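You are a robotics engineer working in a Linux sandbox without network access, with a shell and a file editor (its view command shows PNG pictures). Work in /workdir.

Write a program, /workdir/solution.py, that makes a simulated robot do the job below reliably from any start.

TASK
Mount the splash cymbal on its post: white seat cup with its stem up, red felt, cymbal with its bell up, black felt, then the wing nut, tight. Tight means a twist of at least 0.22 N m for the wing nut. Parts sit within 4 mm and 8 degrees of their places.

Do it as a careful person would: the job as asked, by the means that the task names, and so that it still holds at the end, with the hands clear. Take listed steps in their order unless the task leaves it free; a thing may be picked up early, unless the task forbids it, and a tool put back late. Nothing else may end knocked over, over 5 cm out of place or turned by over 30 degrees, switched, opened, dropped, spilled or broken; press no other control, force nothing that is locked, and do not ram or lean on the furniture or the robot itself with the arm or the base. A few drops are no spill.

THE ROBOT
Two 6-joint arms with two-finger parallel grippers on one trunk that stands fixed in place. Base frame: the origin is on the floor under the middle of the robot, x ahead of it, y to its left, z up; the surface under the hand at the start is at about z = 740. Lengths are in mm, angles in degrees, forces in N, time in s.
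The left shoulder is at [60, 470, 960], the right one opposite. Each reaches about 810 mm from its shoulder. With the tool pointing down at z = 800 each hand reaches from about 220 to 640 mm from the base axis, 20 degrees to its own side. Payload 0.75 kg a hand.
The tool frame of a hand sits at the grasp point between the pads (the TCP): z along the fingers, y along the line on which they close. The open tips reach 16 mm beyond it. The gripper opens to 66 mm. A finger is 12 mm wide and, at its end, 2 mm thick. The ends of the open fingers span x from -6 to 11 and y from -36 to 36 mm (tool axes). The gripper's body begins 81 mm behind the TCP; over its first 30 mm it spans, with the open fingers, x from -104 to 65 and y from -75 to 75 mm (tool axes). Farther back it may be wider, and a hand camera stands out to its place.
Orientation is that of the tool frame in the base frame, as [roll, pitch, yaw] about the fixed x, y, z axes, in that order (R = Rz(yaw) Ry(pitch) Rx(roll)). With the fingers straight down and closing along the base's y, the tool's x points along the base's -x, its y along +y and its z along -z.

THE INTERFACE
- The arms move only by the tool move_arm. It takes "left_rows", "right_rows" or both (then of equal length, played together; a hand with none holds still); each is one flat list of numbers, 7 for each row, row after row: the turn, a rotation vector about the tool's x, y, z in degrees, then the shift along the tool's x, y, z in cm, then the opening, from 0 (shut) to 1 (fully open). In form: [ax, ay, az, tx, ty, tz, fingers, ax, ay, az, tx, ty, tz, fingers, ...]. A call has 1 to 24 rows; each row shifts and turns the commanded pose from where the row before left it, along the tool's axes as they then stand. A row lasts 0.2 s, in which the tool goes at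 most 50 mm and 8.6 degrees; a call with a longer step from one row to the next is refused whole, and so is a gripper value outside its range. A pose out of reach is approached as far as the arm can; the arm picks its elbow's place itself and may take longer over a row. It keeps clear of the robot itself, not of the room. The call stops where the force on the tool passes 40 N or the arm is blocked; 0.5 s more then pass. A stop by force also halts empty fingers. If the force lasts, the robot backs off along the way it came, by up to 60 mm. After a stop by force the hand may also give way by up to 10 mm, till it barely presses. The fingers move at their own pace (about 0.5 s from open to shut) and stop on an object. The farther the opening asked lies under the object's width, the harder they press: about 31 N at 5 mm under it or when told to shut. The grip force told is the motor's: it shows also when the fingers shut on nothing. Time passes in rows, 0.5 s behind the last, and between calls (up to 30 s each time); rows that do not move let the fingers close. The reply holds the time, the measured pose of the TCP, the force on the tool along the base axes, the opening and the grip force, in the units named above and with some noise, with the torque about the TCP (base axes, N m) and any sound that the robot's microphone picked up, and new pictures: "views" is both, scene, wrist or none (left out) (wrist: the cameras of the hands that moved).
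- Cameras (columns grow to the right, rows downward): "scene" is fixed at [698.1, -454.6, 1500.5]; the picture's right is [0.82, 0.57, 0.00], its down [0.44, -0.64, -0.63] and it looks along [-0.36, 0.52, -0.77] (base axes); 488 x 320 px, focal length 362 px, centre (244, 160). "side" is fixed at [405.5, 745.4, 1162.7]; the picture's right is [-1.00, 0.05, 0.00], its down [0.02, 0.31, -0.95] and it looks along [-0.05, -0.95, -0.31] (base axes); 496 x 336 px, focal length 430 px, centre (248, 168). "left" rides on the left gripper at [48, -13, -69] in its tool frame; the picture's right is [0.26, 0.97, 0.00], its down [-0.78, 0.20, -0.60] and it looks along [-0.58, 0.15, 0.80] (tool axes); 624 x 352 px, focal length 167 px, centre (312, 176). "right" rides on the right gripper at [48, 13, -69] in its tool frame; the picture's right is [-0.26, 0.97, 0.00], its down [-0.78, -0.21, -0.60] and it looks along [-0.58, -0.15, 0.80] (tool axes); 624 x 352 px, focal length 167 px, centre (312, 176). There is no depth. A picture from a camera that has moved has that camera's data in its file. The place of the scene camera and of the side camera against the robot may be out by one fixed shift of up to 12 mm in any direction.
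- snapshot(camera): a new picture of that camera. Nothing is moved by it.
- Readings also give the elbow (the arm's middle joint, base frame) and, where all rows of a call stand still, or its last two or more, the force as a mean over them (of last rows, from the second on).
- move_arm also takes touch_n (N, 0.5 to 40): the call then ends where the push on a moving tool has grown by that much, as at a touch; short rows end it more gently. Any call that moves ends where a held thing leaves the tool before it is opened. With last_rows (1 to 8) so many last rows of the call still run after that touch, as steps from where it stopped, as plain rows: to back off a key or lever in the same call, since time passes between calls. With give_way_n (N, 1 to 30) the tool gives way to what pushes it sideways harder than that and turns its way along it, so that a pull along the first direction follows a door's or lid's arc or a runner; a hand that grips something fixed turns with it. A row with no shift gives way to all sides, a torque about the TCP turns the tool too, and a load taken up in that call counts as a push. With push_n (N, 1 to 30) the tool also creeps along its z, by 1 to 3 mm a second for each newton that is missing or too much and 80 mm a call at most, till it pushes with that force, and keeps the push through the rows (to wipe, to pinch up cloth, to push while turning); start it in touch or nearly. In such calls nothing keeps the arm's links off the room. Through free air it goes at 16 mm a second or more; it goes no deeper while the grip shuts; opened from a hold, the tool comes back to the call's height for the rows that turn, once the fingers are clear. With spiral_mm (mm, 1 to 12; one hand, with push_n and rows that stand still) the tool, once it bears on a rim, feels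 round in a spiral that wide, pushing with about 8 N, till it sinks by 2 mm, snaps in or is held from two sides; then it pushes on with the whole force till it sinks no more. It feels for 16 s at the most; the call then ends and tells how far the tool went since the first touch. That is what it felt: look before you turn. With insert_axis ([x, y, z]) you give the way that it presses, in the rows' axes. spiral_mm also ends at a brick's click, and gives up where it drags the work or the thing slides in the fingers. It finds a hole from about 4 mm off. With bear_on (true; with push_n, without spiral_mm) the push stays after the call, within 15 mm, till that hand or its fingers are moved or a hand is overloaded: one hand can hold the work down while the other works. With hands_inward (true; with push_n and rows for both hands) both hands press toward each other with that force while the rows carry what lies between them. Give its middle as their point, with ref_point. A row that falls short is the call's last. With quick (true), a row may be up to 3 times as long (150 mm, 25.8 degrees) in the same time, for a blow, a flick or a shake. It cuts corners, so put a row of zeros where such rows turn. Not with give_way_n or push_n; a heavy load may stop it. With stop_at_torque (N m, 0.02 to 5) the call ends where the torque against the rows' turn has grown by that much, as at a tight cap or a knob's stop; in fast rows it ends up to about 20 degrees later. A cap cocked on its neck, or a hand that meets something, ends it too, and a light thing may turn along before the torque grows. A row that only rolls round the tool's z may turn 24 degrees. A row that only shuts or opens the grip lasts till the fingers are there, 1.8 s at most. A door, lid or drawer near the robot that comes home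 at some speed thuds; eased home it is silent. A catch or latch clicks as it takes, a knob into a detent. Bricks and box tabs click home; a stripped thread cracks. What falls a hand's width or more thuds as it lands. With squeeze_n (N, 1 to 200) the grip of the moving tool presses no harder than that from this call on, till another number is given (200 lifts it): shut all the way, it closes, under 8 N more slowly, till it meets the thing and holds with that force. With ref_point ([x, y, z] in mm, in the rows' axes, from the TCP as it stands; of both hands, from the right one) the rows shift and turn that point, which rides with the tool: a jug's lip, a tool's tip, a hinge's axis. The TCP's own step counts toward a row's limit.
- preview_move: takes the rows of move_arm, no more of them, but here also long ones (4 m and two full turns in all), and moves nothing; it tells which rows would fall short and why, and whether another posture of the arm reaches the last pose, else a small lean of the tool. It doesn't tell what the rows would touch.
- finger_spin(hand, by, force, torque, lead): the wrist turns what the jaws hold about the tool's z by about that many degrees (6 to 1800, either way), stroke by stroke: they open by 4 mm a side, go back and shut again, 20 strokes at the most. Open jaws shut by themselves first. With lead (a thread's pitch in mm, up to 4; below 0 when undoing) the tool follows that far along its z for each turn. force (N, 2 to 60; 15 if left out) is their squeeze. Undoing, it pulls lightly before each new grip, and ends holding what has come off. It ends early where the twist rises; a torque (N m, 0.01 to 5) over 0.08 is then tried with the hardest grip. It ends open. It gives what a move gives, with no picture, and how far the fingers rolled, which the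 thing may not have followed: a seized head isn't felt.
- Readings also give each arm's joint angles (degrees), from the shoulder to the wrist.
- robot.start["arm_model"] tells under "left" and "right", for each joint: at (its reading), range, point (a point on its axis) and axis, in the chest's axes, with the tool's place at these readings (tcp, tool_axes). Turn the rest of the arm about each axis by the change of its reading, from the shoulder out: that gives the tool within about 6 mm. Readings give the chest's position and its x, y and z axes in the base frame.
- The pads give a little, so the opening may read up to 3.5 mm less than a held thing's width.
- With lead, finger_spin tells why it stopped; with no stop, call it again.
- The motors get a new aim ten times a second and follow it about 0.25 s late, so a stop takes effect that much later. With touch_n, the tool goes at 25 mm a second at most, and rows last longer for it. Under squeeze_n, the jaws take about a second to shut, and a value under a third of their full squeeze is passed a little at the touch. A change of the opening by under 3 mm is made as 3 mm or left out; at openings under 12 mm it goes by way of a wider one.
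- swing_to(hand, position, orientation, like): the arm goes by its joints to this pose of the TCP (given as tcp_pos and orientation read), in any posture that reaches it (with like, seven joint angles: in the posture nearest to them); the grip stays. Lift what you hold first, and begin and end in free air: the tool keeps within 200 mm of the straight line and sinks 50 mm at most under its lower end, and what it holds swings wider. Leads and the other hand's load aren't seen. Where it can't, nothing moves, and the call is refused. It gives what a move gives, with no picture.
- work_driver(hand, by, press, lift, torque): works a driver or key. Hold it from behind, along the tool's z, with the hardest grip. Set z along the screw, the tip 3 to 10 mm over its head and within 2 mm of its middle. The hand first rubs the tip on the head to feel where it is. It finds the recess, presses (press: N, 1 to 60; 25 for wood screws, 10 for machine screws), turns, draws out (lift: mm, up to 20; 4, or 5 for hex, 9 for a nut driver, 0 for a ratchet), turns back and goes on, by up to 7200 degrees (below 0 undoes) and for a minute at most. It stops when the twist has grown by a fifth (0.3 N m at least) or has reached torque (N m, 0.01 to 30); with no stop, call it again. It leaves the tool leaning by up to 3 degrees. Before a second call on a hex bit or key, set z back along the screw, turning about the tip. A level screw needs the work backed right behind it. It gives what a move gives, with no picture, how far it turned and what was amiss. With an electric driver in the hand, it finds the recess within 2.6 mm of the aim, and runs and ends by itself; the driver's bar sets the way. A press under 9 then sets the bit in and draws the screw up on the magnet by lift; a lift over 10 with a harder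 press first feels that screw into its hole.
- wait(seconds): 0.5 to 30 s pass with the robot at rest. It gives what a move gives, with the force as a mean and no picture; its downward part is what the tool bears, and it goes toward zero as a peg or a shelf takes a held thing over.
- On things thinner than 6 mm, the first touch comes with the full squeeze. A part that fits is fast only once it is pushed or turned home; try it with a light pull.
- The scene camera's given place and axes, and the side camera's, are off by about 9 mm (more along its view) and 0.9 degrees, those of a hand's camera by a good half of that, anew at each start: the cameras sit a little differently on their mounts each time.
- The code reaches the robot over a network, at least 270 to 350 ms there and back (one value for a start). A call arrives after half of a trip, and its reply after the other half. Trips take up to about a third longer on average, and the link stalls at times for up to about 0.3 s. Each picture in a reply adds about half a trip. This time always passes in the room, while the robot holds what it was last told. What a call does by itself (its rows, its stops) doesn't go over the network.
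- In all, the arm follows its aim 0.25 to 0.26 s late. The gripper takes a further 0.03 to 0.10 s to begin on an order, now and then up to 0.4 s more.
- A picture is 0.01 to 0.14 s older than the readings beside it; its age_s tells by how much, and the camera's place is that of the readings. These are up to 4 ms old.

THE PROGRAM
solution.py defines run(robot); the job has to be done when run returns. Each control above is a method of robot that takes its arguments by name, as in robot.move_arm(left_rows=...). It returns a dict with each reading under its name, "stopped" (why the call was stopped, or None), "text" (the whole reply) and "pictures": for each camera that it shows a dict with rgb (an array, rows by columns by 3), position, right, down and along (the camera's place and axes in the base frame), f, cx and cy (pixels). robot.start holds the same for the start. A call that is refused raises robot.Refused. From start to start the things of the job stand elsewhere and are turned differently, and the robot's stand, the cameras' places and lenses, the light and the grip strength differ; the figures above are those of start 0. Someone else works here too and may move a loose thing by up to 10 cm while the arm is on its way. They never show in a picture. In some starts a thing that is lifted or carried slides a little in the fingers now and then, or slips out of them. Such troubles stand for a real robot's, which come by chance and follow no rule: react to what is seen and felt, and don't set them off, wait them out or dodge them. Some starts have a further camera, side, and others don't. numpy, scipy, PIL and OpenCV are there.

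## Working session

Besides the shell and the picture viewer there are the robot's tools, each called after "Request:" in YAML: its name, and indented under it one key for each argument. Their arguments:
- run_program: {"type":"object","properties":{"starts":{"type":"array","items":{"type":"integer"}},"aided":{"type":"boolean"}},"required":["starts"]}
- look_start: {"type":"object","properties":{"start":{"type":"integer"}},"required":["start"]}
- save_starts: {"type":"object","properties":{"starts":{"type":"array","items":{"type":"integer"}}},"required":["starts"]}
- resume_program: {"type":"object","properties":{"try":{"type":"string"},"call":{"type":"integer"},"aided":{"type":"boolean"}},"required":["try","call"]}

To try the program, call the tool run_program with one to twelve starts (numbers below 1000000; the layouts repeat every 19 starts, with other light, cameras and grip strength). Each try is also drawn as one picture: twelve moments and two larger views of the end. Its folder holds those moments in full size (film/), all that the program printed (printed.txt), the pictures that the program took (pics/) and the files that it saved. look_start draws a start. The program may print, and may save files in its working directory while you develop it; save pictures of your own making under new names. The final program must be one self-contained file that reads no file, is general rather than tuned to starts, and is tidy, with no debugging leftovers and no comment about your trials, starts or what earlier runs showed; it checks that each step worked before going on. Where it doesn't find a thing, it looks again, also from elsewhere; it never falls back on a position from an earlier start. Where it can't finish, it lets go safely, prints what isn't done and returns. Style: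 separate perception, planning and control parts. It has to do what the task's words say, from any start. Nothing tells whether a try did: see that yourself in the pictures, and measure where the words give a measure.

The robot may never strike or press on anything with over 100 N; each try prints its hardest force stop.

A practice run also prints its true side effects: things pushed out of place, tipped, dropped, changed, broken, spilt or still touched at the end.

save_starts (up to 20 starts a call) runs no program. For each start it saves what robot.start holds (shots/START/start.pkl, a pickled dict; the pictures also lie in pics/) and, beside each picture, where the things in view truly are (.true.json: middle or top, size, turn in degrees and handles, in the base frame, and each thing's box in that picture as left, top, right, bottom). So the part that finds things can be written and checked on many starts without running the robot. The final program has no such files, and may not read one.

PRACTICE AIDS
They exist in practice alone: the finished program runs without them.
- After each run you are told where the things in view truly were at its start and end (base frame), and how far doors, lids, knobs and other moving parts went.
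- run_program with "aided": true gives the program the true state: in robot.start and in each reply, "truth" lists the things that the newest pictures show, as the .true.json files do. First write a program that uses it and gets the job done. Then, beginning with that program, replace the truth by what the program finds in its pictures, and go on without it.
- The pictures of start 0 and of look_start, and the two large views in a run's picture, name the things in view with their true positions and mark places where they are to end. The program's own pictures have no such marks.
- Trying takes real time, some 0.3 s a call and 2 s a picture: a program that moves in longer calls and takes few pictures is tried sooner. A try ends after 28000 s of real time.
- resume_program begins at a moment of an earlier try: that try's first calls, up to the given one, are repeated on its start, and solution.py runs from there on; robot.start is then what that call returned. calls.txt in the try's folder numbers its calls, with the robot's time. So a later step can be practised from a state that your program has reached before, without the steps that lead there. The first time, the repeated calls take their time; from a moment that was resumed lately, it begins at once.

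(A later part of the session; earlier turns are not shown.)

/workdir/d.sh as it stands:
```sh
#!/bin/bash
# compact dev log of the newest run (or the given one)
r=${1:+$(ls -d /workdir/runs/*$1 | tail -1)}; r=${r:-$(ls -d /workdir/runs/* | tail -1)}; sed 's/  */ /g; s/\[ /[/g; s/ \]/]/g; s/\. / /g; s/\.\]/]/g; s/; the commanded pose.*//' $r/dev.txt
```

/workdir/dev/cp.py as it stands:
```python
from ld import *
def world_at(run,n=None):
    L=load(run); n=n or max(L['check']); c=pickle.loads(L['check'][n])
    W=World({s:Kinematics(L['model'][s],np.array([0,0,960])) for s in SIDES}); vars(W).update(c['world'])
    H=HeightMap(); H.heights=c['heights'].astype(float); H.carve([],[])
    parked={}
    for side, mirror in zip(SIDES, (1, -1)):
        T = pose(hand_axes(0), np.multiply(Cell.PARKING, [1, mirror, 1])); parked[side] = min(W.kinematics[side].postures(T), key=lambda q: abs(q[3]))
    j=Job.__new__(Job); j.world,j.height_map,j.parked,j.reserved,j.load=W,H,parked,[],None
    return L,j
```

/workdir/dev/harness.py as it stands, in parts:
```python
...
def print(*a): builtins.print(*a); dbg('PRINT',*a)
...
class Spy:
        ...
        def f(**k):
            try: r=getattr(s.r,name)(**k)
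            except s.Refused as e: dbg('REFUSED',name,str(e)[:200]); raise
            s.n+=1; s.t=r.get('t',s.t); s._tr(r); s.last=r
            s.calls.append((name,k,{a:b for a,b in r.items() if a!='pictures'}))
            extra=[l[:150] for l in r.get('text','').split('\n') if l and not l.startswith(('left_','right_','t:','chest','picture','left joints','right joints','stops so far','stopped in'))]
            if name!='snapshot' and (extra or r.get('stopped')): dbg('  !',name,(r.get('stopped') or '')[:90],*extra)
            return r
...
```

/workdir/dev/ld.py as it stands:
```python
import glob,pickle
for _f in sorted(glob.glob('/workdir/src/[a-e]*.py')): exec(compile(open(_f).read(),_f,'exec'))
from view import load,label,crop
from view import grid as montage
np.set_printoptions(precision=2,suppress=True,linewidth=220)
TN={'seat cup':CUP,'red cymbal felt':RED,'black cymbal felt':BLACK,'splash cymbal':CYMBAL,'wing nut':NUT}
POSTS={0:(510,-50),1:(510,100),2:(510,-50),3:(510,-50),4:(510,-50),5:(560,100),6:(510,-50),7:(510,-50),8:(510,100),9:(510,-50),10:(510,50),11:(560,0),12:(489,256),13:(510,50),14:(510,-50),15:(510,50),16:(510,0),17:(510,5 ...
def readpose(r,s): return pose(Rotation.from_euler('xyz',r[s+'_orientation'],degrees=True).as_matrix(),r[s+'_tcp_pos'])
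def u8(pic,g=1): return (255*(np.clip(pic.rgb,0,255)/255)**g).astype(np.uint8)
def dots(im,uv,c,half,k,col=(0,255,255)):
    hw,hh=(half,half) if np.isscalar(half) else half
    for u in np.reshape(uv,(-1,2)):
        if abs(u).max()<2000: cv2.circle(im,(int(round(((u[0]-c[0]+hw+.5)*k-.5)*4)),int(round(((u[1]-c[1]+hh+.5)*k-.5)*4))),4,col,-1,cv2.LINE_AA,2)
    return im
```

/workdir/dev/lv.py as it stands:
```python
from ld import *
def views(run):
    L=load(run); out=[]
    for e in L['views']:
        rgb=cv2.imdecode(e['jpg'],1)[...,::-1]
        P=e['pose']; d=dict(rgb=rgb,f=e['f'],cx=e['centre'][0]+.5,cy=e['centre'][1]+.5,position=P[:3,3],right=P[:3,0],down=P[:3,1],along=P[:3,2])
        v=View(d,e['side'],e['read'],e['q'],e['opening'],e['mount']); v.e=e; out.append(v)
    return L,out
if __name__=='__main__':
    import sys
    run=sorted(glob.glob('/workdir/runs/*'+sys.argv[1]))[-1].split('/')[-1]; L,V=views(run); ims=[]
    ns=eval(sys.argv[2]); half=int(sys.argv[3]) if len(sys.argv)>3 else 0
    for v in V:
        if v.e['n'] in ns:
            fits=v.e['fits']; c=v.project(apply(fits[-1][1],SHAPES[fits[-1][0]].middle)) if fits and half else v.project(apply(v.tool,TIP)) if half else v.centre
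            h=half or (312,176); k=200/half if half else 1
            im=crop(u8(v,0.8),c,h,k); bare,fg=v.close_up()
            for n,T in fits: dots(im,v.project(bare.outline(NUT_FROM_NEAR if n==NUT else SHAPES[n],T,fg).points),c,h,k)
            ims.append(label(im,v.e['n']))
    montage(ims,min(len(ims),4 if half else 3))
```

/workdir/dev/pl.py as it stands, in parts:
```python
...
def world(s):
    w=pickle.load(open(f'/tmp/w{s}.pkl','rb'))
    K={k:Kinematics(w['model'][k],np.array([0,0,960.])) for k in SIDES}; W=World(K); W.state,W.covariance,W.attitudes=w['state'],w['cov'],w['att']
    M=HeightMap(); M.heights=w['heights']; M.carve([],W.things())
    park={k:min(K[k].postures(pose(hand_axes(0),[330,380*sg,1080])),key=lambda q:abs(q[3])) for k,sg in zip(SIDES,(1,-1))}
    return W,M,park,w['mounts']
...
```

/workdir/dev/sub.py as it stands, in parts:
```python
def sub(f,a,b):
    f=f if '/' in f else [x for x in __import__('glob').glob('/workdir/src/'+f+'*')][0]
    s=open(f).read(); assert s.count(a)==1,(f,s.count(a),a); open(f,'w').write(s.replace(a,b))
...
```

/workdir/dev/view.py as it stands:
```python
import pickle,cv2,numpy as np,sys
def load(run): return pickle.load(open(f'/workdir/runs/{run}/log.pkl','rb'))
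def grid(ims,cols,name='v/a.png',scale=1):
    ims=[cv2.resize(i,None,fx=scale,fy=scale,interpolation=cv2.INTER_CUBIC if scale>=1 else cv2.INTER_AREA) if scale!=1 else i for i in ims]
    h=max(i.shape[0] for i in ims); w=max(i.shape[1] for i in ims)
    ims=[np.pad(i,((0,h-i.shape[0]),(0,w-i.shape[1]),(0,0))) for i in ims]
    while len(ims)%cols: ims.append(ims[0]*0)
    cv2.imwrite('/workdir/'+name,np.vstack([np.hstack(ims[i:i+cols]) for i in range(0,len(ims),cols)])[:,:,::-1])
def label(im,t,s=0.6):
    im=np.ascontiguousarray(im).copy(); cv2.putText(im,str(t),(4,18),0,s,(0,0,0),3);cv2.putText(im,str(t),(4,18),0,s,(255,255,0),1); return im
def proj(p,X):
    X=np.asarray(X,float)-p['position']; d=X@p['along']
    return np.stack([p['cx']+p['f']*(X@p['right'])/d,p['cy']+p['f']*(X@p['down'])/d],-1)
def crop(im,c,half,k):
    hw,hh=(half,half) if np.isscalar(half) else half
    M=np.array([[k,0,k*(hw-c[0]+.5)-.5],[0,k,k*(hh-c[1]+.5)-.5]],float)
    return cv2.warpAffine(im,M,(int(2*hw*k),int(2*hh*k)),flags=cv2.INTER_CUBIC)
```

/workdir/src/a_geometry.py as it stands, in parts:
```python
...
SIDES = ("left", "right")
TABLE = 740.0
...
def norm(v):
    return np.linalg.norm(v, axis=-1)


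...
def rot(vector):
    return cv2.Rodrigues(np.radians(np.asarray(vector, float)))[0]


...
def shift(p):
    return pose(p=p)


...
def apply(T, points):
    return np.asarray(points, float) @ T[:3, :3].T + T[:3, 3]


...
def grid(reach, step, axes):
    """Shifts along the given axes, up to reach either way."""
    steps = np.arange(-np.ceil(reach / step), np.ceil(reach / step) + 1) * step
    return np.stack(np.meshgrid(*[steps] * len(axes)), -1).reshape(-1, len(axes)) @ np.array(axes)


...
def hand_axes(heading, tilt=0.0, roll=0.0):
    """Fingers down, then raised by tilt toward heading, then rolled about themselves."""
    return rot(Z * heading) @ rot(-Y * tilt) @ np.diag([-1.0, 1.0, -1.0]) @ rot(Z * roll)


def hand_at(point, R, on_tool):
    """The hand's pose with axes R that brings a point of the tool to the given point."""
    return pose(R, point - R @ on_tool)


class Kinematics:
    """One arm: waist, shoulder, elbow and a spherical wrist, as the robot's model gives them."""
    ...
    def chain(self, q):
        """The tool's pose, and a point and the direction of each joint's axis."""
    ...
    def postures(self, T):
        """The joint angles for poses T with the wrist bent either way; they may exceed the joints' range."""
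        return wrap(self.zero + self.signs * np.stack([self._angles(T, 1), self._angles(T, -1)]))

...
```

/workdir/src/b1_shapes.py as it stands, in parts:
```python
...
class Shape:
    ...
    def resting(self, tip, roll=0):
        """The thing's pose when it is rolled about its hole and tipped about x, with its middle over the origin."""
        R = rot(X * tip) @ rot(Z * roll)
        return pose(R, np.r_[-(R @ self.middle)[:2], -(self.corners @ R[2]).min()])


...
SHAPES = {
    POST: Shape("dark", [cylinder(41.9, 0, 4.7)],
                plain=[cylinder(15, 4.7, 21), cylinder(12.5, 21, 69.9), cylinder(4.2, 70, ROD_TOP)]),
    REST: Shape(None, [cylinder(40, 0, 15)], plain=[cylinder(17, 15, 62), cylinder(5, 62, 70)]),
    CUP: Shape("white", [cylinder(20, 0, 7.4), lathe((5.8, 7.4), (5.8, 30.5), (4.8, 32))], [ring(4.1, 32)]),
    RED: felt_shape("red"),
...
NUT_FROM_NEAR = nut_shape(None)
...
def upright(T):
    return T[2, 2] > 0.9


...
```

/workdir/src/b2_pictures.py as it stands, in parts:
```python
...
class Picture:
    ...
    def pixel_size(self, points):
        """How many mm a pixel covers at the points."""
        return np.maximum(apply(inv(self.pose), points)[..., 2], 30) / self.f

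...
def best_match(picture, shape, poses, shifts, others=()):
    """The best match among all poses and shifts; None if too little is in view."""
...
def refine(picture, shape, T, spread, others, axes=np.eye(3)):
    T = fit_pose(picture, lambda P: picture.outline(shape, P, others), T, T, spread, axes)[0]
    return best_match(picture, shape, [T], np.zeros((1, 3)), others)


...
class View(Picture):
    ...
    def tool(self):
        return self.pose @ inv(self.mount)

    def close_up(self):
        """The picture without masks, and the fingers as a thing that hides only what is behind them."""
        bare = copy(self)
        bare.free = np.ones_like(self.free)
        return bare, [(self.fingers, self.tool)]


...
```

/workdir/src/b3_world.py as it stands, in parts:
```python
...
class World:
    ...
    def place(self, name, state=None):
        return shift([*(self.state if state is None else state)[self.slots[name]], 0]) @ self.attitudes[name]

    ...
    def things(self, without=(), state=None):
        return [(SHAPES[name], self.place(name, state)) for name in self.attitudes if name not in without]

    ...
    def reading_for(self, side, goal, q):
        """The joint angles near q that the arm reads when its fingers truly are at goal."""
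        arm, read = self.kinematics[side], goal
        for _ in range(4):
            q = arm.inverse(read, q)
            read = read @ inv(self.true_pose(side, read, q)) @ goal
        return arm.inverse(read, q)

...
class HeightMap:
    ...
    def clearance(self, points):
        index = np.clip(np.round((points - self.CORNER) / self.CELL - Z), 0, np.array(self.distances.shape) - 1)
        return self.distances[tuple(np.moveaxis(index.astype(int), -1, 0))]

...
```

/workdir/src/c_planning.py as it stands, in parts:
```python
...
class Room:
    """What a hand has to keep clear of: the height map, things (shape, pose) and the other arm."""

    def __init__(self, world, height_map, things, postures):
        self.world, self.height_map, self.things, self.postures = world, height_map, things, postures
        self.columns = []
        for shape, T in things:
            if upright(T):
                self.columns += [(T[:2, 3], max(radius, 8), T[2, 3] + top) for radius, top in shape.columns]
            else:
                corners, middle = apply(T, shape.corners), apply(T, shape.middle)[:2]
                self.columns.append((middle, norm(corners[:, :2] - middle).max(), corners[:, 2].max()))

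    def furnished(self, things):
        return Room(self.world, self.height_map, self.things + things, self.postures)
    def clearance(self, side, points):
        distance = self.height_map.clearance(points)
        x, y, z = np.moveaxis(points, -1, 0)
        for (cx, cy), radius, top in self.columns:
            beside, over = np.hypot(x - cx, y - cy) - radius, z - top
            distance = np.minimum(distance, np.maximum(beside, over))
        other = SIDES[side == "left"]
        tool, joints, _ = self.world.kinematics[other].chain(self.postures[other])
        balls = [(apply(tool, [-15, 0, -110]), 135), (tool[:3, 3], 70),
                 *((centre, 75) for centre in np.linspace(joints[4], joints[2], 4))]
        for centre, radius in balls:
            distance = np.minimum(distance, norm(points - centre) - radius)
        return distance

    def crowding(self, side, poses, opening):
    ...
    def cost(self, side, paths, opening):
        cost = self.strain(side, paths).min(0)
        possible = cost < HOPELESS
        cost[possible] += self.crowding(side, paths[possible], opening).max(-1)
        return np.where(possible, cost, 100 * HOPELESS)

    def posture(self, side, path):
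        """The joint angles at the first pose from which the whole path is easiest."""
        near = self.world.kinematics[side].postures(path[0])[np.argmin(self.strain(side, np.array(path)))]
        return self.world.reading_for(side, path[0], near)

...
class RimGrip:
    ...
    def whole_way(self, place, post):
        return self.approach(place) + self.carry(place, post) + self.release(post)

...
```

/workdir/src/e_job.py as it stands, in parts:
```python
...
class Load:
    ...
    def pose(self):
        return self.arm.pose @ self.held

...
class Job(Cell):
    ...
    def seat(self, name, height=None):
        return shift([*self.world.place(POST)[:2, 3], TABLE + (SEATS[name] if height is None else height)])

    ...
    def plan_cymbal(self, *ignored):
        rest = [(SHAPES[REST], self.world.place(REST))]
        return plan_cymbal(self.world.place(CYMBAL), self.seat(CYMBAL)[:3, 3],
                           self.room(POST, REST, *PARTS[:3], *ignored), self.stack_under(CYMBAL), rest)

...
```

```bash
cd /workdir && ./d.sh 061_start89 | grep -v REFUSED | awk -F'[# ]' '$2>=40' | grep -vE "  look|find wing nut False|  move|  grip" | cut -c1-200 | uniq -f1 -c | head -150
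```

```text
      1 #40 route 3 [-5, 3]
      1 #44 route 3 [-12, 3]
      1 #48 find post [505.6 46.5 742.3] y-0 t0 
      1 #48 find cymbal [428 150.5 793.8] y0 t0 true [427 150 794] y-115 t0 z44
      1 #48 find red felt [509.9 -123 746] y0 t0 true [506 -121 746] y159 t0 z0
      1 #48 find black felt [403.6 -194.3 746] y-0 t0 true [412 -193 746] y36 t0 z0
      1 #48 find seat cup [379.9 -9.1 756] y-0 t0 true [377 -6 756] y104 t0 z0
      1 #48 look l [361 306 1063] corr [0.7 5.2 12.9] PY
      1 #48 look l [401 127 1050] corr [-0.9 -7.6 -14.5] PYRBC
      1 #48 look l [401 86 1042] corr [0.2 -0.7 1.6] PYC
      1 #48 look l [471 136 1046] corr [-0.4 0.2 -0.1] PYRB
      1 #48 look l [399 89 1042] corr [-0.5 1.3 0.7] PYRBC
      1 #48 look l [333 -22 1042] corr [-0.8 0.3 0.5] PYRBC
      1 #48 look r [358 -301 1053] corr [-1.6 -0.9 2.8] PRB
      1 #48 look r [400 -130 1053] corr [1.5 1.4 -1.2] PYRBC
      1 #48 look r [398 -90 1045] corr [-1 0.1 0.4] PRBC
      1 #48 look r [470 -141 1049] corr [0.3 -0 0.4] PYRB
      1 #48 look r [401 -90 1045] corr [-0 -0.4 -0.6] PYRC
      1 #48 look r [335 19 1043] corr [0.5 0.5 0] PYRBC
      1 #48 find wing nut [428.5 -76.9 750.5] y174 t90 true [426 -77 750] y175 t90 z0
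      1 #49 route 3 [-4, 6]
      1 #54 look l [431 -43 851] corr [-0.4 -1.5 -1.2] PRB
      1 #54 match wing nut [0.3, 0.64] [429.2 -77.1 750.5] y173 t90 true [426 -77 750] y175 t90 z0
      2 #54 PLAN cymbal right -90 75 60 3
      1 #54 STEP wing nut make_ready
      1 #54 PLAN wing nut left 7 w45.5 t34 h-97 at [427.6 -89.5] -> (array([340 , 317.2]), 'up') t46 h-90
      1 #57 look l [417 -45 910] corr [-0.5 0.1 0] RB
      1 #57 match wing nut [0.65] [429.6 -76.9 750.5] y174 t90 true [426 -77 750] y175 t90 z0
      1 #59 look l [431 -64 810] corr [0.4 -0.3 -0.3] RB
      1 #59 match wing nut [0.63] [429.3 -76.6 750.5] y173 t90 true [426 -77 750] y175 t90 z0
      1 #61 look l [430 -64 776] corr [0.2 0.3 -0.2] B
      1 #61 match wing nut [0.6] [429.4 -75.3 750.5] y173 t90 true [426 -77 750] y175 t90 z0
      1 #62 move l contact [430.4 -63.6 762] miss [-0 0.1 -0.1 -0.5 0.3 0.6] F [-5.3 6 1.8]
      1 #63 grip 46.1
      1 #64 ! move_arm stopped in row 5 (left hand): the held thing left the tool
      1 #64 PRINT wing nut: stopped in row 5 (left hand): the held thing left the tool
      1 #65 grip 10.4
      1 #67 move l [421.3 -48.5 913.9] miss [0.3 0.3 0.1 0.5 0.9 -6.1] F [-0.4 -0.1 -3.1]
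      1 #72 look l [430 -36 851] corr [-0.1 0.1 0.5] PRB
      1 #72 match wing nut [0.13, 0.3] [419.5 -88.9 749.4] y-76 t126 true [418 -97 753] y169 t0 z0
      1 #75 look l [438 14 917] corr [-0.1 -0.3 0.2] PRBC
      1 #75 find wing nut [421.5 -97.6 752.5] y168 t0 true [418 -97 753] y169 t0 z0
      1 #78 look l [407 -66 854] corr [-0.1 0.2 0] PRB
      1 #78 match wing nut [0.52, 0.27] [421.6 -97 752.5] y169 t0 true [418 -97 753] y169 t0 z0
      1 #78 PLAN wing nut right 6 w20 t22 h-11 at [421.6 -97] -> (array([310., 90]), 'up') t22 h80
      1 #82 look r [406 -111 909] corr [1.5 0.8 -1.8] PRB
      1 #82 match wing nut [0.48] [422.5 -96.3 752.5] y168 t0 true [418 -97 753] y169 t0 z0
      1 #84 look r [421 -95 811] corr [0.8 0.4 0] PRB
      1 #84 match wing nut [0.33] [422.7 -96.4 752.5] y169 t0 true [418 -97 753] y169 t0 z0
      1 #86 look r [421 -97 775] corr [0.4 0.3 -0.1] PRB
      1 #86 match wing nut [0.35] [422.7 -96.1 752.5] y169 t0 true [418 -97 753] y169 t0 z0
      1 #87 move r contact [421.6 -96.1 761] miss [0.1 0.1 -0.2 0.7 -0.4 0.1] F [-3.2 -3.7 1.5]
      2 #88 grip 20.5
      1 #91 look r [420 -98 800] corr [0.1 -0 0.2] PB
      1 #91 hand wing nut 0.62 d [0.8 0.5 0.2 0.2 -0.2 -0.7] [421.2 -97.7 792.2] y-12 t1 true [417 -99 792] y168 t0 z39 op 20.5
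      1 #93 ! swing_to stopped (right hand): the held thing left the tool
      1 #93 PRINT wing nut: stopped (right hand): the held thing left the tool
      1 #94 grip 0.0
      1 #97 move r [390.6 -46.8 926.4] miss [0.2 -0.3 0.1 -0.9 -1.9 5.3] F [0.8 0.3 -2.8]
      1 #102 look l [402 -27 858] corr [0.1 -0.1 -0.1] PRBC
      1 #102 match wing nut [0.41, 0.34] [406.8 -61.6 752.5] y180 t0 true [402 -63 753] y-174 t0 z0
      1 #102 PLAN wing nut right 6 w20 t15 h180 at [406.8 -61.6] -> (array([310., 90]), 'up') t15 h70
      1 #106 look r [396 -77 911] corr [1.1 -0.8 0.6] YBC
      1 #106 match wing nut [0.46] [406 -62.9 752.5] y-173 t0 true [402 -63 753] y-174 t0 z0
      1 #108 look r [409 -62 809] corr [0.2 0.3 -0.1] YBC
      1 #108 match wing nut [0.5] [406.1 -62.6 752.5] y-174 t0 true [402 -63 753] y-174 t0 z0
      1 #110 look r [406 -61 775] corr [-0.1 0.3 -0.3] B
      1 #110 match wing nut [0.42] [405.8 -62.6 752.5] y-174 t0 true [402 -63 753] y-174 t0 z0
      1 #110 settle [0.4 1.2 -0.9] [0.4 1.2 -0.9]
      1 #111 move r contact [405.5 -62.5 761] miss [-0 0.2 0.2 -0.6 0.1 0.5] F [-0.2 0 1]
      2 #112 grip 20.5
      1 #115 look r [407 -61 803] corr [0.1 -0.1 0.2] YBC
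      1 #115 hand wing nut 0.70 d [0.3 -0.7 0 -2.1 -0.3 -0.9] [405.8 -61.1 795.8] y-174 t1 true [403 -62 796] y-174 t0 z43 op 20.5
      1 #119 move r contact [309.7 87.9 761.4] miss [0.3 0.2 0.1 0.3 -0.9 1.3] F [-0.3 -0.1 5.4]
      1 #125 look l [296 103 858] corr [-1.1 2.7 -0.9] PYBC
      1 #125 match wing nut [0.54, 0.3] [309.3 89.1 752.5] y71 t0 true [308 87 753] y70 t0 z0
      1 #125 PLAN wing nut left 0 w20 t16 h71 at [309.3 89.1] -> post t16 h-10
      1 #125 STEP black felt make_ready
      1 #125 PLAN black felt right 1 w33 t39 h-90 at [415.3 -193.4] -> post t39 h40
      1 #125 PLAN seat cup left 0 w37 t15 h0 at [379 -4.4] -> post t15 h-40
      1 #128 look l [366 15 908] corr [-0.5 -0.5 0] PYRBC
      1 #130 look l [379 -5 809] corr [-0.2 0.1 -0.1] PYBC
      1 #132 look l [379 -2 772] corr [0.6 0.1 0.2] PC
      1 #134 settle [0.3 2.5 -1.2] [-1.4 0.2 0.2]
      1 #135 move l contact [378.3 -5.6 762.1] miss [-0.4 -0.3 -0.2 -0.2 -1.3 3.3] F [-0.4 2 1.1]
      2 #136 grip 38.2
      1 #139 look l [376 -5 802] corr [-0.6 -0.4 -0.4] PYB
      1 #139 hand seat cup 0.62 d [0.4 -0.1 0.3 -0.3 0 -2.7] [376.5 -4.7 798.7] y-0 t0 true [375 -7 799] y104 t0 z43 op 38.2
      1 #140 route 3 [-2, 3]
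      1 #145 look l [512 54 895] corr [0.8 0.4 0.4] PRB
      1 #145 hand seat cup 0.59 d [-0 -0.1 -0 0 0 0] [512.4 53.7 891.1] y-40 t0 true [510 50 891] y64 t1 z134 op 38.2
      1 #146 move l [511.1 52.5 880.5] miss [0.2 0.6 0.3 -1.6 -0.1 -4.9] F [0.8 -1.4 0.5]
      1 #148 settle [-1.6 -0.1 -4.9] [-0.3 -0.1 2.4]
      1 #149 move l contact [512.4 51.9 871.7] miss [0.3 0.2 0.1 -0.3 -0.7 -0.7] F [-5.9 5.9 0.1]
      1 #150 look l [512 52 872] corr [0.1 -0.1 -0.3] PRB
      1 #150 hand seat cup 0.52 d [-0 0.2 -0.3 -0 0.1 0] [512.2 52.3 868.1] y-40 t1 true [510 49 868] y64 t1 z111 op 37.8
      1 #151 move l contact [513.5 51.9 859.8] miss [0.1 0 0 1 -0.6 2.4] F [1.3 -0.4 2]
      1 #152 move l contact [513.1 52 833.9] miss [0.1 -0 -0 0.5 -0.6 3.5] F [0.8 -0.3 1.4]
      1 #153 ! move_arm the left tool went since the first touch: [2.3, -1.6, -3.1]
      1 #154 seek [515.9 50 828]
      1 #157 look l [514 52 909] corr [-0.1 0.1 0] PRB
      1 #157 onpost seat cup 0.81 [-0.2 0.2 0.9] y-0 t2 true [510 50 826] y67 t0 z70
      1 #157 STEP red felt mount
      1 #157 PLAN red felt right 1 w33 t39 h-0 at [509.6 -119.4] -> post t39 h40
      1 #161 look r [486 -132 911] corr [-1 -0 -0.2] Rc
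      1 #163 look r [504 -119 811] corr [0.3 0.1 0.1] PR
      1 #165 look r [503 -119 775] corr [-0.2 0.2 -0.1] PR
      1 #166 move r contact [503.3 -118 761.4] miss [0.4 0.1 -0.1 -0.1 1.7 1.4] F [-2.1 -2.4 1.2]
      2 #167 grip 33.8
      1 #170 look r [502 -119 802] corr [-0 0 0.1] P
      1 #170 hand red felt 0.94 d [0.2 -0.2 0.2 -1 -0.8 0.4] [509 -119.3 786.5] y-0 t0 true [504 -120 787] y159 t0 z41 op 33.8
      1 #171 route 3 [-2, 3]
      1 #176 look r [507 48 896] corr [-0.1 0.4 0] PYC
      1 #176 hand red felt 0.89 d [0.2 -0.2 -0.1 0.1 -0 -0.3] [512.6 51.3 880.6] y40 t0 true [509 48 881] y-161 t0 z135 op 33.8
      1 #178 move r contact [506.3 47.1 867] miss [0 0.3 -0.2 -0.5 -1.2 -0.9] F [-1.4 0.3 1]
      1 #179 look r [507 46 867] corr [0.1 -0 -0] PYC
      1 #179 hand red felt 0.86 d [0 -0.5 -0 -0.2 -0.1 0.4] [512 50.3 851.6] y40 t0 true [508 47 853] y-161 t1 z106 op 33.8
      1 #180 move r contact [507.3 48.4 862.5] miss [0.1 -0.4 0 0.7 0.3 3.3] F [-4.1 -5.5 1.9]
      1 #181 move r contact [506.3 48.8 843.5] miss [0.3 -0.5 0.2 -0.3 0.8 3.7] F [2.3 2.1 2]
      1 #184 look r [504 45 904] corr [0 0.1 -0.1] PYc
      1 #184 onpost red felt 0.89 [-0.8 -0.7 0.7] y-1 t1 true [510 50 824] y-161 t0 z78
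      1 #184 STEP cymbal mount_cymbal
      1 #188 look l [381 -145 826] corr [-0.4 -0.1 0] B
      1 #188 match black felt [0.98, 0.44] [415.3 -192.9 746] y0 t0 true [412 -193 746] y36 t0 z0
      1 #191 look l [295 103 857] corr [0.4 1 -0] PYCRB
      1 #191 match wing nut [0.57, 0.27] [309 89.2 752.5] y71 t0 true [308 87 753] y70 t0 z0
      2 #191 PLAN cymbal right -90 75 60 3
      1 #195 look r [340 86 946] corr [-1.1 0.3 -0.2] PYcR
      1 #195 match cymbal [0.84] [428.7 152.5 793.8] y-0 t0 true [427 150 794] y-115 t0 z44
      1 #198 look r [396 35 905] corr [-0.2 -1.3 -0.2] Y
      1 #200 look r [398 43 817] corr [0.2 0.2 -0] Y
      1 #202 look r [402 54 794] corr [0.1 0.2 -0.1] Y
      1 #203 settle [2.7 0.1 0.4] [-1.1 0.9 -1.9]
      1 #204 move r contact [407.6 95.8 792.1] miss [-0.7 0.5 -0.2 -2.8 0.4 -1.1] F [-1.6 -3.5 2.3]
      1 #205 grip 16.6
      1 #206 move r contact [406.8 93.4 808.2] miss [-0.1 0.2 0 -2.9 0.1 -2.1] F [-1.1 -0.5 2.1]
      1 #207 grip 1.4
      1 #208 move r [405.4 92.8 911.9] miss [-0.9 0.8 -0.1 -4.3 -0.3 -6.1] F [2.2 3.6 -4.4]
      1 #209 move r [475 0.9 911.2] miss [-0.7 0.9 -0.1 -3.4 0.8 -6.8] F [2.7 3.6 -3.8]
      1 #211 look l [492 176 971] corr [-0.1 -0.2 -0.4] P
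      1 #211 cymbal 0.83 d [0 -0.8 0 3.6 -1.7 4] [511.8 50.6 907.1] y60 t11 true [510 48 907] y-130 t11 z140
      1 #212 move r [472.4 0.1 863.8] miss [-0.5 0.6 -0.1 -2.1 -1 -4.7] F [-2.4 -2.1 1.2]
      1 #213 look l [492 175 971] corr [0 -0 0] P
      1 #213 cymbal 0.88 d [0.1 0.2 0 0.4 0.7 -0] [509.6 50.3 858.9] y60 t12 true [508 48 858] y-130 t12 z91
      1 #214 move r [471.4 -0.3 854.9] miss [-0.6 0.7 -0 -2.7 -0.8 -4.7] F [-3.1 -2.4 0.3]
      1 #216 settle [-2.7 -0.8 -4.7] [0.2 0 0.3]
      1 #217 move r contact [474.4 0.7 842.2] miss [-0.1 -0.3 0.3 0.4 0.2 -0.4] F [-2.9 -1.8 1.6]
      1 #218 look l [493 175 971] corr [0 -0 0.1] Pb
      1 #218 cymbal 0.93 d [0.2 -0.1 -0 -0.2 0.4 0.2] [511.2 51.6 838.4] y60 t11 true [509 49 838] y-130 t11 z71
      1 #219 move r contact [474.5 1 834.5] miss [0 -0.4 0.3 0.3 0.9 0.2] F [-2.4 -2.7 0.8]
```

```bash
cd /workdir && ./d.sh 061_start89 | grep -v REFUSED | awk -F'[# ]' '$2>=250' | grep -E "PRINT|PLAN|  !|hand wing|onpost|route [4-9]|match" | cut -c1-170 | uniq -f1 -c | cut -c6- | head -60
```

```text
 1 #254 onpost black felt 0.80 [-0.2 0.2 -0.7] y1 t1 true [510 50 838] y146 t0 z92
 1 #254 PLAN wing nut left 0 w20 t16 h71 at [309 89.2] -> post t16 h-10
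 1 #258 match wing nut [0.54] [309.3 88.4 752.5] y70 t0 true [308 87 753] y70 t0 z0
 1 #260 match wing nut [0.57] [309.4 88.7 752.5] y70 t0 true [308 87 753] y70 t0 z0
 1 #262 match wing nut [0.5] [309.8 88.4 752.5] y71 t0 true [308 87 753] y70 t0 z0
 1 #267 hand wing nut 0.57 d [0.3 -3.8 1.2 -1.1 0.2 -0.2] [310.1 87.8 791.9] y-111 t4 true [308 86 793] y70 t0 z40 op 20.5
 1 #268 PRINT wing nut: stopped in row 6 (left hand): the held thing left the tool
 1 #276 match wing nut [0.06, 0.05] [314.9 110.5 752.5] y169 t0 
 1 #283 route 6 [-18, -13, -18, -5, -12, -4, -11, -5]
 1 #291 match wing nut [0.32, 0.37] [452.8 -278.5 750.5] y2 t90 
 1 #291 route 6 [-12, -12, -22, -1, -12, -4, -8, -8]
 1 #303 match wing nut [0.32, 0.2] [360.8 126.1 752.5] y12 t0 
 1 #313 match wing nut [0.45, 0.33] [360.7 124.9 752.5] y8 t0 
 1 #313 PLAN wing nut left 0 w20 t15 h8 at [360.7 124.9] -> post t15 h-40
 1 #316 match wing nut [0.48] [360.1 125.5 752.5] y12 t0 
 1 #318 match wing nut [0.18] [363 127.5 752.5] y13 t0 
 1 #318 PRINT wing nut: it is no longer where it was; trying again
 1 #324 match wing nut [0.35, 0.3] [360.7 125.9 752.5] y13 t0 
 1 #324 PLAN wing nut left 0 w20 t15 h13 at [360.7 125.9] -> post t15 h-40
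 1 #327 match wing nut [0.45] [360 125.8 752.5] y12 t0 
 1 #329 match wing nut [0.09] [363.2 128.4 752.5] y28 t0 
 1 #331 match wing nut [0.1] [353.9 124.9 752.5] y17 t0 
 1 #336 hand wing nut 0.32 d [-3.9 2.3 1.6 0.5 1 -10.5] [357 126.2 802.4] y12 t5 true [354 123 793] y-168 t180 z40 op 20.2
 1 #340 hand wing nut 0.41 d [-1 -3.2 2.1 4 0.1 -8.4] [506.9 57.4 893.7] y-42 t3 true [506 54 882] y140 t175 z127 op 20.2
 1 #347 hand wing nut 0.47 d [-2.3 -0.3 0.6 -2.7 -0.3 -5.2] [511.3 51.9 867.6] y-42 t3 true [509 50 857] y140 t177 z103 op 19.4
 1 #350 onpost wing nut 0.40 [-1.6 2 15.1] y137 t2 true [510 50 857] y139 t180 z104
 1 #350 PLAN forks [('left', 17, -43), ('right', 35, 49)]
 1 #355 onpost wing nut 0.30 [0.5 1.9 -3.2] y139 t4 true [510 50 857] y139 t180 z104
 1 #367 onpost wing nut 0.18 [0 1.7 -0.5] y25 t1 true [510 51 857] y28 t162 z101
 1 #367 PRINT wing nut: it is not seen on the rod; trying again
 1 #373 onpost wing nut 0.23 [1.6 -0.4 13.2] y8 t2 true [510 51 857] y28 t162 z101
 1 #376 onpost wing nut 0.24 [1.5 -0.4 13.9] y8 t2 true [510 51 857] y28 t162 z101
 1 #379 match wing nut [None, None] None true [510 51 857] y28 t162 z101
 1 #393 match wing nut [0.35, 0.26] [430.1 118.6 752.5] y17 t0 true [510 51 857] y28 t162 z101
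 1 #407 match wing nut [0.17, 0.23] [408.3 125.1 750.5] y166 t90 true [510 51 857] y28 t162 z101
 1 #410 match wing nut [0.31, 0.31] [395.8 154.5 752.5] y39 t0 true [510 51 857] y28 t162 z101
 1 #424 match wing nut [0.11, 0.37] [411 128.7 750.5] y-168 t90 true [510 51 857] y28 t162 z101
 1 #442 match wing nut [0.17, 0.23] [400.5 140.9 749.4] y101 t126 true [510 51 857] y28 t162 z101
 1 #455 route 4 [-30, -17, 13]
 1 #469 match wing nut [0.29, 0.19] [403.8 174.7 752.5] y51 t0 true [510 51 857] y28 t162 z101
 1 #488 match wing nut [0.33, 0.28] [419.8 -525.3 752.5] y15 t0 true [510 51 857] y28 t162 z101
 1 #513 match wing nut [0.35, 0.41] [434.8 123.4 750.5] y-171 t90 true [510 51 857] y28 t162 z101
 1 #527 match wing nut [0.37, 0.46] [426 122.2 750.5] y-166 t90 true [510 51 857] y28 t162 z101
 1 #530 match wing nut [0.19, 0.14] [413.3 109 752.5] y10 t0 true [510 51 857] y28 t162 z101
 1 #533 match wing nut [0.17, 0.04] [409.1 109 752.5] y10 t0 true [510 51 857] y28 t162 z101
 1 #554 match wing nut [0.32, 0.35] [435.2 -520.4 750.5] y-104 t90 true [510 51 857] y28 t162 z101
 1 #557 match wing nut [0.31, 0.35] [424.2 -515.7 750.5] y-104 t90 true [510 51 857] y28 t162 z101
 1 #557 PLAN wing nut right 333 w13 t0 h-76 at [436.3 -518.8] -> (array([336.7, 4.3]), 'lie') t0 h27
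 1 #577 PRINT wing nut: no way to take it is seen; trying again
 1 #585 match wing nut [0.32, 0.31] [430 -528.5 752.5] y-3 t0 true [510 51 857] y28 t162 z101
 1 #615 match wing nut [0.31, 0.35] [428.8 -518 750.5] y-115 t90 true [510 51 857] y28 t162 z101
 1 #697 match wing nut [0.36, 0.32] [431.8 -524.8 752.5] y165 t0 true [510 51 857] y28 t162 z101
 1 #711 route 6 [-13, -2, -12, 2]
 1 #719 match wing nut [0.02, 0.07] [201.9 -442.3 750.5] y20 t90 true [510 51 857] y28 t162 z101
 1 #726 route 4 [-4, -4, -2, -4, -4, -5, -4, -4]
 1 #743 match wing nut [0.22, 0.3] [427.5 119.7 750.5] y-170 t90 true [510 51 857] y28 t162 z101
 1 #771 route 4 [-13, -2, 2]
 1 #777 match wing nut [-0.01, 0.08] [413.7 185 750.5] y-17 t90 true [510 51 857] y28 t162 z101
 1 #792 PRINT wing nut: stopped (left hand): the arm was blocked (hand on the robot's body)
 1 #795 route 4 [-30, -8, 18]
```

View /workdir/start0/pics/000_scene.png

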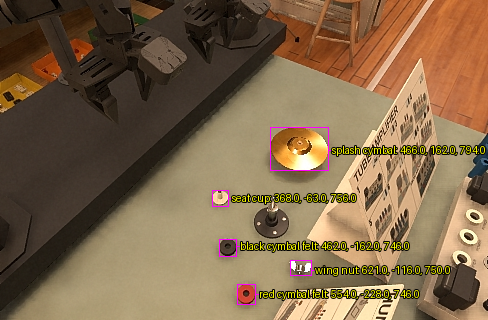

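```bash
cd /workdir/dev && cat > t_b.py <<'E'
from ld import *
np.set_printoptions(precision=0,suppress=True,linewidth=220)
L=load('061_start89'); C=L['calls']
for n in range(783,800):
    c=C[n-1]; r=c[2]
    if 'left_tcp_pos' in r: print(n,c[0],c[1].get('hand'),np.array(c[1].get('position',0)),np.array(r['left_tcp_pos']),np.array(r['left_orientation']),np.array(r['left_joint angles'])[Kinematics.JOINTS],np.array(r['right_tcp_pos']),(r.get('stopped') or '')[:50])
K=Kinematics(L['model']['left'],np.array([0,0,960])); print(K.range,K.points,K.upper,K.fore,K.wrist_in_tool)
for n,c in enumerate(C[:800]):
    if "robot's body" in c[2].get('text',''): print(n+1,np.array(c[2]['left_tcp_pos']),np.array(c[2]['left_orientation']),np.array(c[2]['left_joint angles'])[Kinematics.JOINTS],np.array(c[2]['right_tcp_pos']))
E
python3 t_b.py
cat > t_inv.py <<'E'
from lv import *
import sys
def hyp(v,e,T0):
    bare,fg=v.close_up(); others=fg+[(SHAPES[n],T) for n,T in e['things'].items() if n!=NUT]
    mid=apply(T0,SHAPES[NUT].middle)*[1,1,0]; S=SHAPES[NUT]
    turned=lambda angles,*lie:[shift(mid)@pose(rot(Z*a),Z*TABLE)@S.resting(*lie) for a in angles]
    out=[]
    for shape,poses in ((NUT_FROM_NEAR,turned(range(0,180,10),0)),(S,turned(range(0,180,10),0)),(NUT_FROM_NEAR,turned(range(0,180,10),180)),(S,turned(range(0,180,10),180))):
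        m=best_match(bare,shape,poses,grid(8,0.8,(X,Y)),others); m=m and refine(bare,shape,m.pose,[.01,.01,8,5,5,.01],others); out.append(m.score if m else 0)
    return np.array(out)
for run in sys.argv[1:]:
    L,V=views(run)
    for v in V:
        e=v.e; f=[T for n,T in e['fits'] if n==NUT]
        if f and 'things' in e and v.opening>64 and abs(f[-1][2,3]-TABLE)<30 and (upright(f[-1]) or 'start89' in run) and e['n']<(345 if 'start89' in run else 999):
            t=e['truth'].get(NUT,{})
            print(run[-7:],e['n'],t.get('tilt'),e['n']-t.get('n',0),hyp(v,e,f[-1]),round(float(v.pixel_size(f[-1][:3,3])),2),flush=True)
E
OMP_NUM_THREADS=1 python3 t_inv.py 061_start89 061_start90 061_start91 061_start92 061_start101 061_start104 061_start106 058_start77 058_start78 058_start79
```

```text
783 swing_to left [103. 592. 943.] [100. 592. 945.] [168.  29. 126.] [-106.  -28.  145. -159.  -86.   18.] [ 316. -452. 1093.] 
784 swing_to left [141. 584. 909.] [139. 585. 911.] [170.  36. 126.] [ -96.  -19.  149. -153.  -78.   21.] [ 316. -452. 1093.] 
785 move_arm None 0 [140. 584. 909.] [170.  37. 126.] [ -95.  -18.  149. -152.  -78.   22.] [ 316. -452. 1093.] 
786 move_arm None 0 [140. 584. 909.] [170.  37. 126.] [ -95.  -18.  149. -152.  -78.   22.] [ 316. -452. 1093.] 
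787 move_arm None 0 [140. 584. 909.] [170.  37. 126.] [ -95.  -18.  149. -152.  -78.   22.] [ 316. -452. 1093.] 
788 move_arm None 0 [140. 583. 909.] [170.  37. 126.] [ -95.  -18.  149. -152.  -78.   22.] [ 316. -452. 1093.] 
789 move_arm None 0 [141. 583. 908.] [170.  37. 126.] [ -95.  -18.  149. -152.  -78.   22.] [ 316. -452. 1093.] 
790 move_arm None 0 [140. 583. 908.] [170.  37. 126.] [ -95.  -18.  149. -152.  -78.   22.] [ 316. -452. 1093.] 
791 move_arm None 0 [140. 583. 908.] [170.  37. 126.] [ -95.  -18.  149. -152.  -78.   22.] [ 316. -452. 1093.] 
792 swing_to left [158. 572. 892.] [141. 583. 907.] [170.  37. 126.] [ -95.  -18.  149. -152.  -78.   22.] [ 316. -452. 1093.] stopped (left hand): the arm was blocked (hand on 
793 move_arm None 0 [140. 582. 921.] [170.  37. 126.] [ -95.  -20.  148. -153.  -81.   23.] [ 316. -452. 1093.] 
794 move_arm None 0 [140. 583. 922.] [170.  37. 126.] [ -95.  -20.  148. -153.  -82.   23.] [ 316. -452. 1093.] 
795 move_arm None 0 [140. 583. 922.] [170.  37. 126.] [ -95.  -20.  148. -153.  -82.   23.] [ 316. -452. 1093.] 
796 swing_to left [190. 604. 943.] [189. 603. 940.] [140.  13. 125.] [ -88.  -50.  162. -134.  -60.   20.] [ 316. -452. 1093.] 
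797 swing_to left [199. 612. 961.] [198. 611. 959.] [125.   4. 129.] [ -84.  -65.  168. -124.  -49.   19.] [ 316. -452. 1093.] 
798 swing_to left [199. 615. 972.] [199. 614. 970.] [117.   2. 132.] [ -83.  -72.  172. -119.  -44.   17.] [ 316. -452. 1093.] 
799 move_arm None 0 [199. 615. 973.] [114.   2. 133.] [ -81.  -75.  173. -119.  -41.   20.] [ 316. -452. 1093.] 
[[-175.  175.]
 [-104.   70.]
 [   2.  178.]
 [-175.  175.]
 [-105.  126.]
 [-175.  175.]] [[  60.  470.  912.]
 [  60.  470.  960.]
 [ 140.  370. 1238.]
 [ 265.  215. 1221.]
 [ 327.  137. 1213.]
 [ 327.  138. 1108.]] 305.8583495672466 300.0074165749907 [  -0.    0. -200.]
785 [140. 584. 909.] [170.  37. 126.] [ -95.  -18.  149. -152.  -78.   22.] [ 316. -452. 1093.]
792 [141. 583. 907.] [170.  37. 126.] [ -95.  -18.  149. -152.  -78.   22.] [ 316. -452. 1093.]
799 [199. 615. 973.] [114.   2. 133.] [ -81.  -75.  173. -119.  -41.   20.] [ 316. -452. 1093.]
start89 54 90 0 [0.23 0.3  0.3  0.51] 0.99
start89 57 90 0 [0.19 0.3  0.3  0.6 ] 1.05
start89 59 90 0 [0.18 0.19 0.36 0.43] 0.73
start89 61 90 0 [0.19 0.28 0.18 0.28] 0.66
start89 72 0 0 [0.57 0.49 0.29 0.52] 1.0
start89 78 0 0 [0.44 0.51 0.27 0.35] 0.97
start89 102 0 0 [0.49 0.53 0.24 0.37] 1.08
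start89 125 0 0 [0.4  0.53 0.27 0.36] 0.98
start89 191 0 0 [0.4  0.58 0.24 0.38] 0.98
start89 276 0 9 [0.07 0.08 0.02 0.02] 1.04
start89 291 0 24 [0.22 0.3  0.14 0.12] 0.87
start89 303 0 36 [0.26 0.38 0.39 0.53] 0.99
start89 313 0 46 [0.22 0.48 0.38 0.62] 0.96
start89 324 0 57 [0.21 0.34 0.42 0.6 ] 0.98
start90 76 0 0 [0.14 0.46 0.22 0.32] 1.0
start90 169 0 0 [0.13 0.52 0.25 0.41] 0.99
start91 79 0 0 [0.5  0.58 0.27 0.4 ] 1.0
start91 159 0 0 [0.47 0.59 0.3  0.38] 0.99
start92 154 0 0 [0.51 0.61 0.48 0.59] 0.97
start92 237 0 0 [0.53 0.66 0.44 0.6 ] 0.97
tart101 167 0 0 [0.25 0.46 0.26 0.36] 0.98
tart104 104 0 0 [0.18 0.46 0.31 0.35] 0.98
tart104 202 0 0 [0.22 0.43 0.24 0.33] 0.99
tart106 100 0 0 [0.4  0.58 0.21 0.33] 0.98
tart106 168 0 0 [0.41 0.6  0.22 0.35] 0.98
tart106 248 0 0 [0.37 0.58 0.34 0.48] 0.99
start77 38 90 0 [0.14 0.3  0.05 0.21] 0.93
start77 73 0 0 [0.32 0.52 0.3  0.48] 0.96
start77 135 0 0 [0.32 0.53 0.31 0.43] 0.98
start78 77 0 0 [0.48 0.48 0.18 0.23] 0.95
start78 154 0 0 [0.48 0.46 0.14 0.22] 0.97
start79 79 0 0 [0.46 0.57 0.23 0.18] 0.95
start79 164 0 0 [0.48 0.52 0.19 0.22] 0.96
```

```bash
cd /workdir && cat dev/sub.py && python3 - <<'E'
import sys; sys.path.insert(0,'dev')
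from sub import *
sub('c','''    """What a hand has to keep clear of: the height map, things (shape, pose) and the other arm."""

    def __init__(self, world, height_map, things, postures):
        self.world, self.height_map, self.things, self.postures = world, height_map, things, postures
        self.columns = []
''','''    """What a hand has to keep clear of: the height map, things (shape, pose), the robot's body, the other arm.

    postures gives, for each side, the joint angles that the arm has or is about to pass through.
    """

    def __init__(self, world, height_map, things, postures):
        self.world, self.height_map, self.things, self.postures = world, height_map, things, postures
        self.columns = [(arm.shoulder[:2], 105, arm.shoulder[2] + 70) for arm in world.kinematics.values()]
        self.columns.append((np.zeros(2), 80, np.inf))
''')
sub('c','''        tool, joints, _ = self.world.kinematics[other].chain(self.postures[other])
        balls = [(apply(tool, [-15, 0, -110]), 135), (tool[:3, 3], 70),
                 *((centre, 75) for centre in np.linspace(joints[4], joints[2], 4))]
        for centre, radius in balls:
            distance = np.minimum(distance, norm(points - centre) - radius)
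        return distance
''','''        for tool, joints, _ in map(self.world.kinematics[other].chain, np.atleast_2d(self.postures[other])):
            balls = [(apply(tool, [-15, 0, -110]), 135), (tool[:3, 3], 70),
                     *((centre, 75) for centre in np.linspace(joints[4], joints[2], 4))]
            for centre, radius in balls:
                distance = np.minimum(distance, norm(points - centre) - radius)
        return distance
''')
E
cd dev; cat > t_w.py <<'E'
from cp import *
import os,sys,time
np.set_printoptions(precision=0,suppress=True,linewidth=220)
seen={}
for d in sorted(glob.glob('/workdir/runs/0[4-9]*'))[::-1]:
    k=int(d.split('start')[1])%19
    if k not in seen and os.path.exists(d+'/log.pkl') and 'STEP cymbal' in open(d+'/dev.txt').read(): seen[k]=os.path.basename(d)
for k,run in sorted(seen.items()):
    if len(sys.argv)>1 and str(k) not in sys.argv[1:]: continue
    n=int([l for l in open('/workdir/runs/'+run+'/dev.txt') if 'STEP cymbal' in l][0].split()[0][1:])
    L,j=world_at(run,n); W=j.world; c=pickle.loads(L['check'][n]); g=j.plan_cymbal(); post=j.seat(CYMBAL)[:3,3]
    s=g.side; o=SIDES[s=='left']; way=g.whole_way(W.place(CYMBAL),post); q=j.room().posture(s,way); qs=[]
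    for T in way: q=W.reading_for(s,T,q); qs.append(q)
    room=Room(W,j.height_map,W.things([CYMBAL])+[(SHAPES[CYMBAL],j.seat(CYMBAL,160))],{s:[qs[i] for i in (8,9,11)]})
    target=j.seat(CYMBAL,85)[:3,3]; m=c['arms'][o]['mount']; out=[]
    for dist in (260,310,360,420):
        opts=[]
        for slope,h in product((26,34,42,50,58,66),range(0,360,10)):
            sight=hand_axes(h,slope)[:,2]; T=hand_at(target-dist*sight,hand_axes(h,slope-12),m[:3,3])
            hid=room.clearance(o,target-np.outer(np.linspace(.4,1,12)*dist,sight)).min()
            opts.append((room.cost(o,T[None,None],66)[0]+20*(hid<0),slope,h,hid))
        out.append('%d: %.0f s%d h%d cl%.0f'%(dist,*min(opts)))
    print(k,s[0],g.taking,g.placing,round(g.cost),' | '.join(out),flush=True)
E
OMP_NUM_THREADS=1 python3 t_w.py
```

```text
def sub(f,a,b):
    f=f if '/' in f else [x for x in __import__('glob').glob('/workdir/src/'+f+'*')][0]
    s=open(f).read(); assert s.count(a)==1,(f,s.count(a),a); open(f,'w').write(s.replace(a,b))
def between(f,a,b,new):
    f=f if '/' in f else [x for x in __import__('glob').glob('/workdir/src/'+f+'*')][0]
    s=open(f).read(); assert s.count(a)==1,(f,s.count(a),a); i=s.index(a); j=len(s) if b is None else s.index(b,i+1); open(f,'w').write(s[:i]+new+s[j:])
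0 l -50 -50 4 260: 0 s34 h30 cl2 | 310: 0 s34 h10 cl0 | 360: 0 s34 h10 cl10 | 420: 0 s34 h10 cl14
1 l -50 -50 3 260: 0 s50 h30 cl4 | 310: 0 s42 h30 cl8 | 360: 0 s42 h30 cl23 | 420: 0 s42 h30 cl40
2 r 65 65 4 260: 0 s50 h280 cl4 | 310: 0 s42 h280 cl8 | 360: 0 s42 h280 cl23 | 420: 0 s42 h280 cl40
3 r 70 60 3 260: 0 s50 h280 cl4 | 310: 0 s34 h310 cl18 | 360: 0 s34 h310 cl35 | 420: 0 s34 h310 cl55
4 r 60 60 3 260: 0 s50 h290 cl4 | 310: 0 s42 h280 cl8 | 360: 0 s34 h310 cl35 | 420: 0 s42 h280 cl40
5 l -45 -45 3 260: 0 s50 h30 cl4 | 310: 0 s50 h20 cl16 | 360: 0 s42 h40 cl23 | 420: 0 s42 h30 cl39
6 r 75 60 3 260: 0 s50 h280 cl4 | 310: 0 s42 h280 cl8 | 360: 0 s42 h280 cl23 | 420: 0 s42 h280 cl40
7 r 50 50 3 260: 0 s50 h280 cl4 | 310: 0 s42 h280 cl8 | 360: 0 s42 h280 cl23 | 420: 0 s42 h280 cl40
8 l -55 -40 3 260: 0 s50 h60 cl4 | 310: 0 s42 h50 cl4 | 360: 0 s42 h40 cl3 | 420: 0 s42 h30 cl10
9 r 70 55 3 260: 0 s50 h280 cl4 | 310: 0 s34 h310 cl18 | 360: 0 s34 h300 cl35 | 420: 0 s34 h310 cl55
10 l -75 -75 7 260: 0 s50 h10 cl4 | 310: 0 s42 h10 cl8 | 360: 0 s34 h40 cl35 | 420: 0 s34 h40 cl55
11 l -50 -50 3 260: 0 s50 h30 cl4 | 310: 0 s34 h30 cl6 | 360: 0 s34 h30 cl19 | 420: 0 s34 h30 cl37
12 l 75 50 30 260: 2272 s66 h40 cl-82 | 310: 1184 s58 h90 cl-33 | 360: 33 s66 h100 cl-4 | 420: 20 s58 h90 cl-33
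13 r 75 60 3 260: 0 s26 h320 cl9 | 310: 0 s34 h280 cl18 | 360: 0 s34 h0 cl3 | 420: 0 s34 h290 cl55
14 r 65 65 3 260: 0 s50 h280 cl4 | 310: 0 s42 h280 cl8 | 360: 0 s34 h310 cl35 | 420: 0 s34 h310 cl55
15 l -45 -45 4 260: 0 s50 h30 cl4 | 310: 0 s42 h20 cl2 | 360: 0 s42 h20 cl13 | 420: 0 s42 h20 cl18
16 l -55 -50 6 260: 0 s34 h20 cl2 | 310: 0 s34 h20 cl18 | 360: 0 s34 h20 cl30 | 420: 0 s34 h20 cl36
17 l -50 -50 6 260: 0 s50 h30 cl4 | 310: 0 s34 h50 cl18 | 360: 0 s34 h40 cl35 | 420: 0 s34 h40 cl54
18 l -50 -50 3 260: 0 s50 h30 cl4 | 310: 0 s42 h20 cl8 | 360: 0 s34 h40 cl35 | 420: 0 s34 h50 cl55
```

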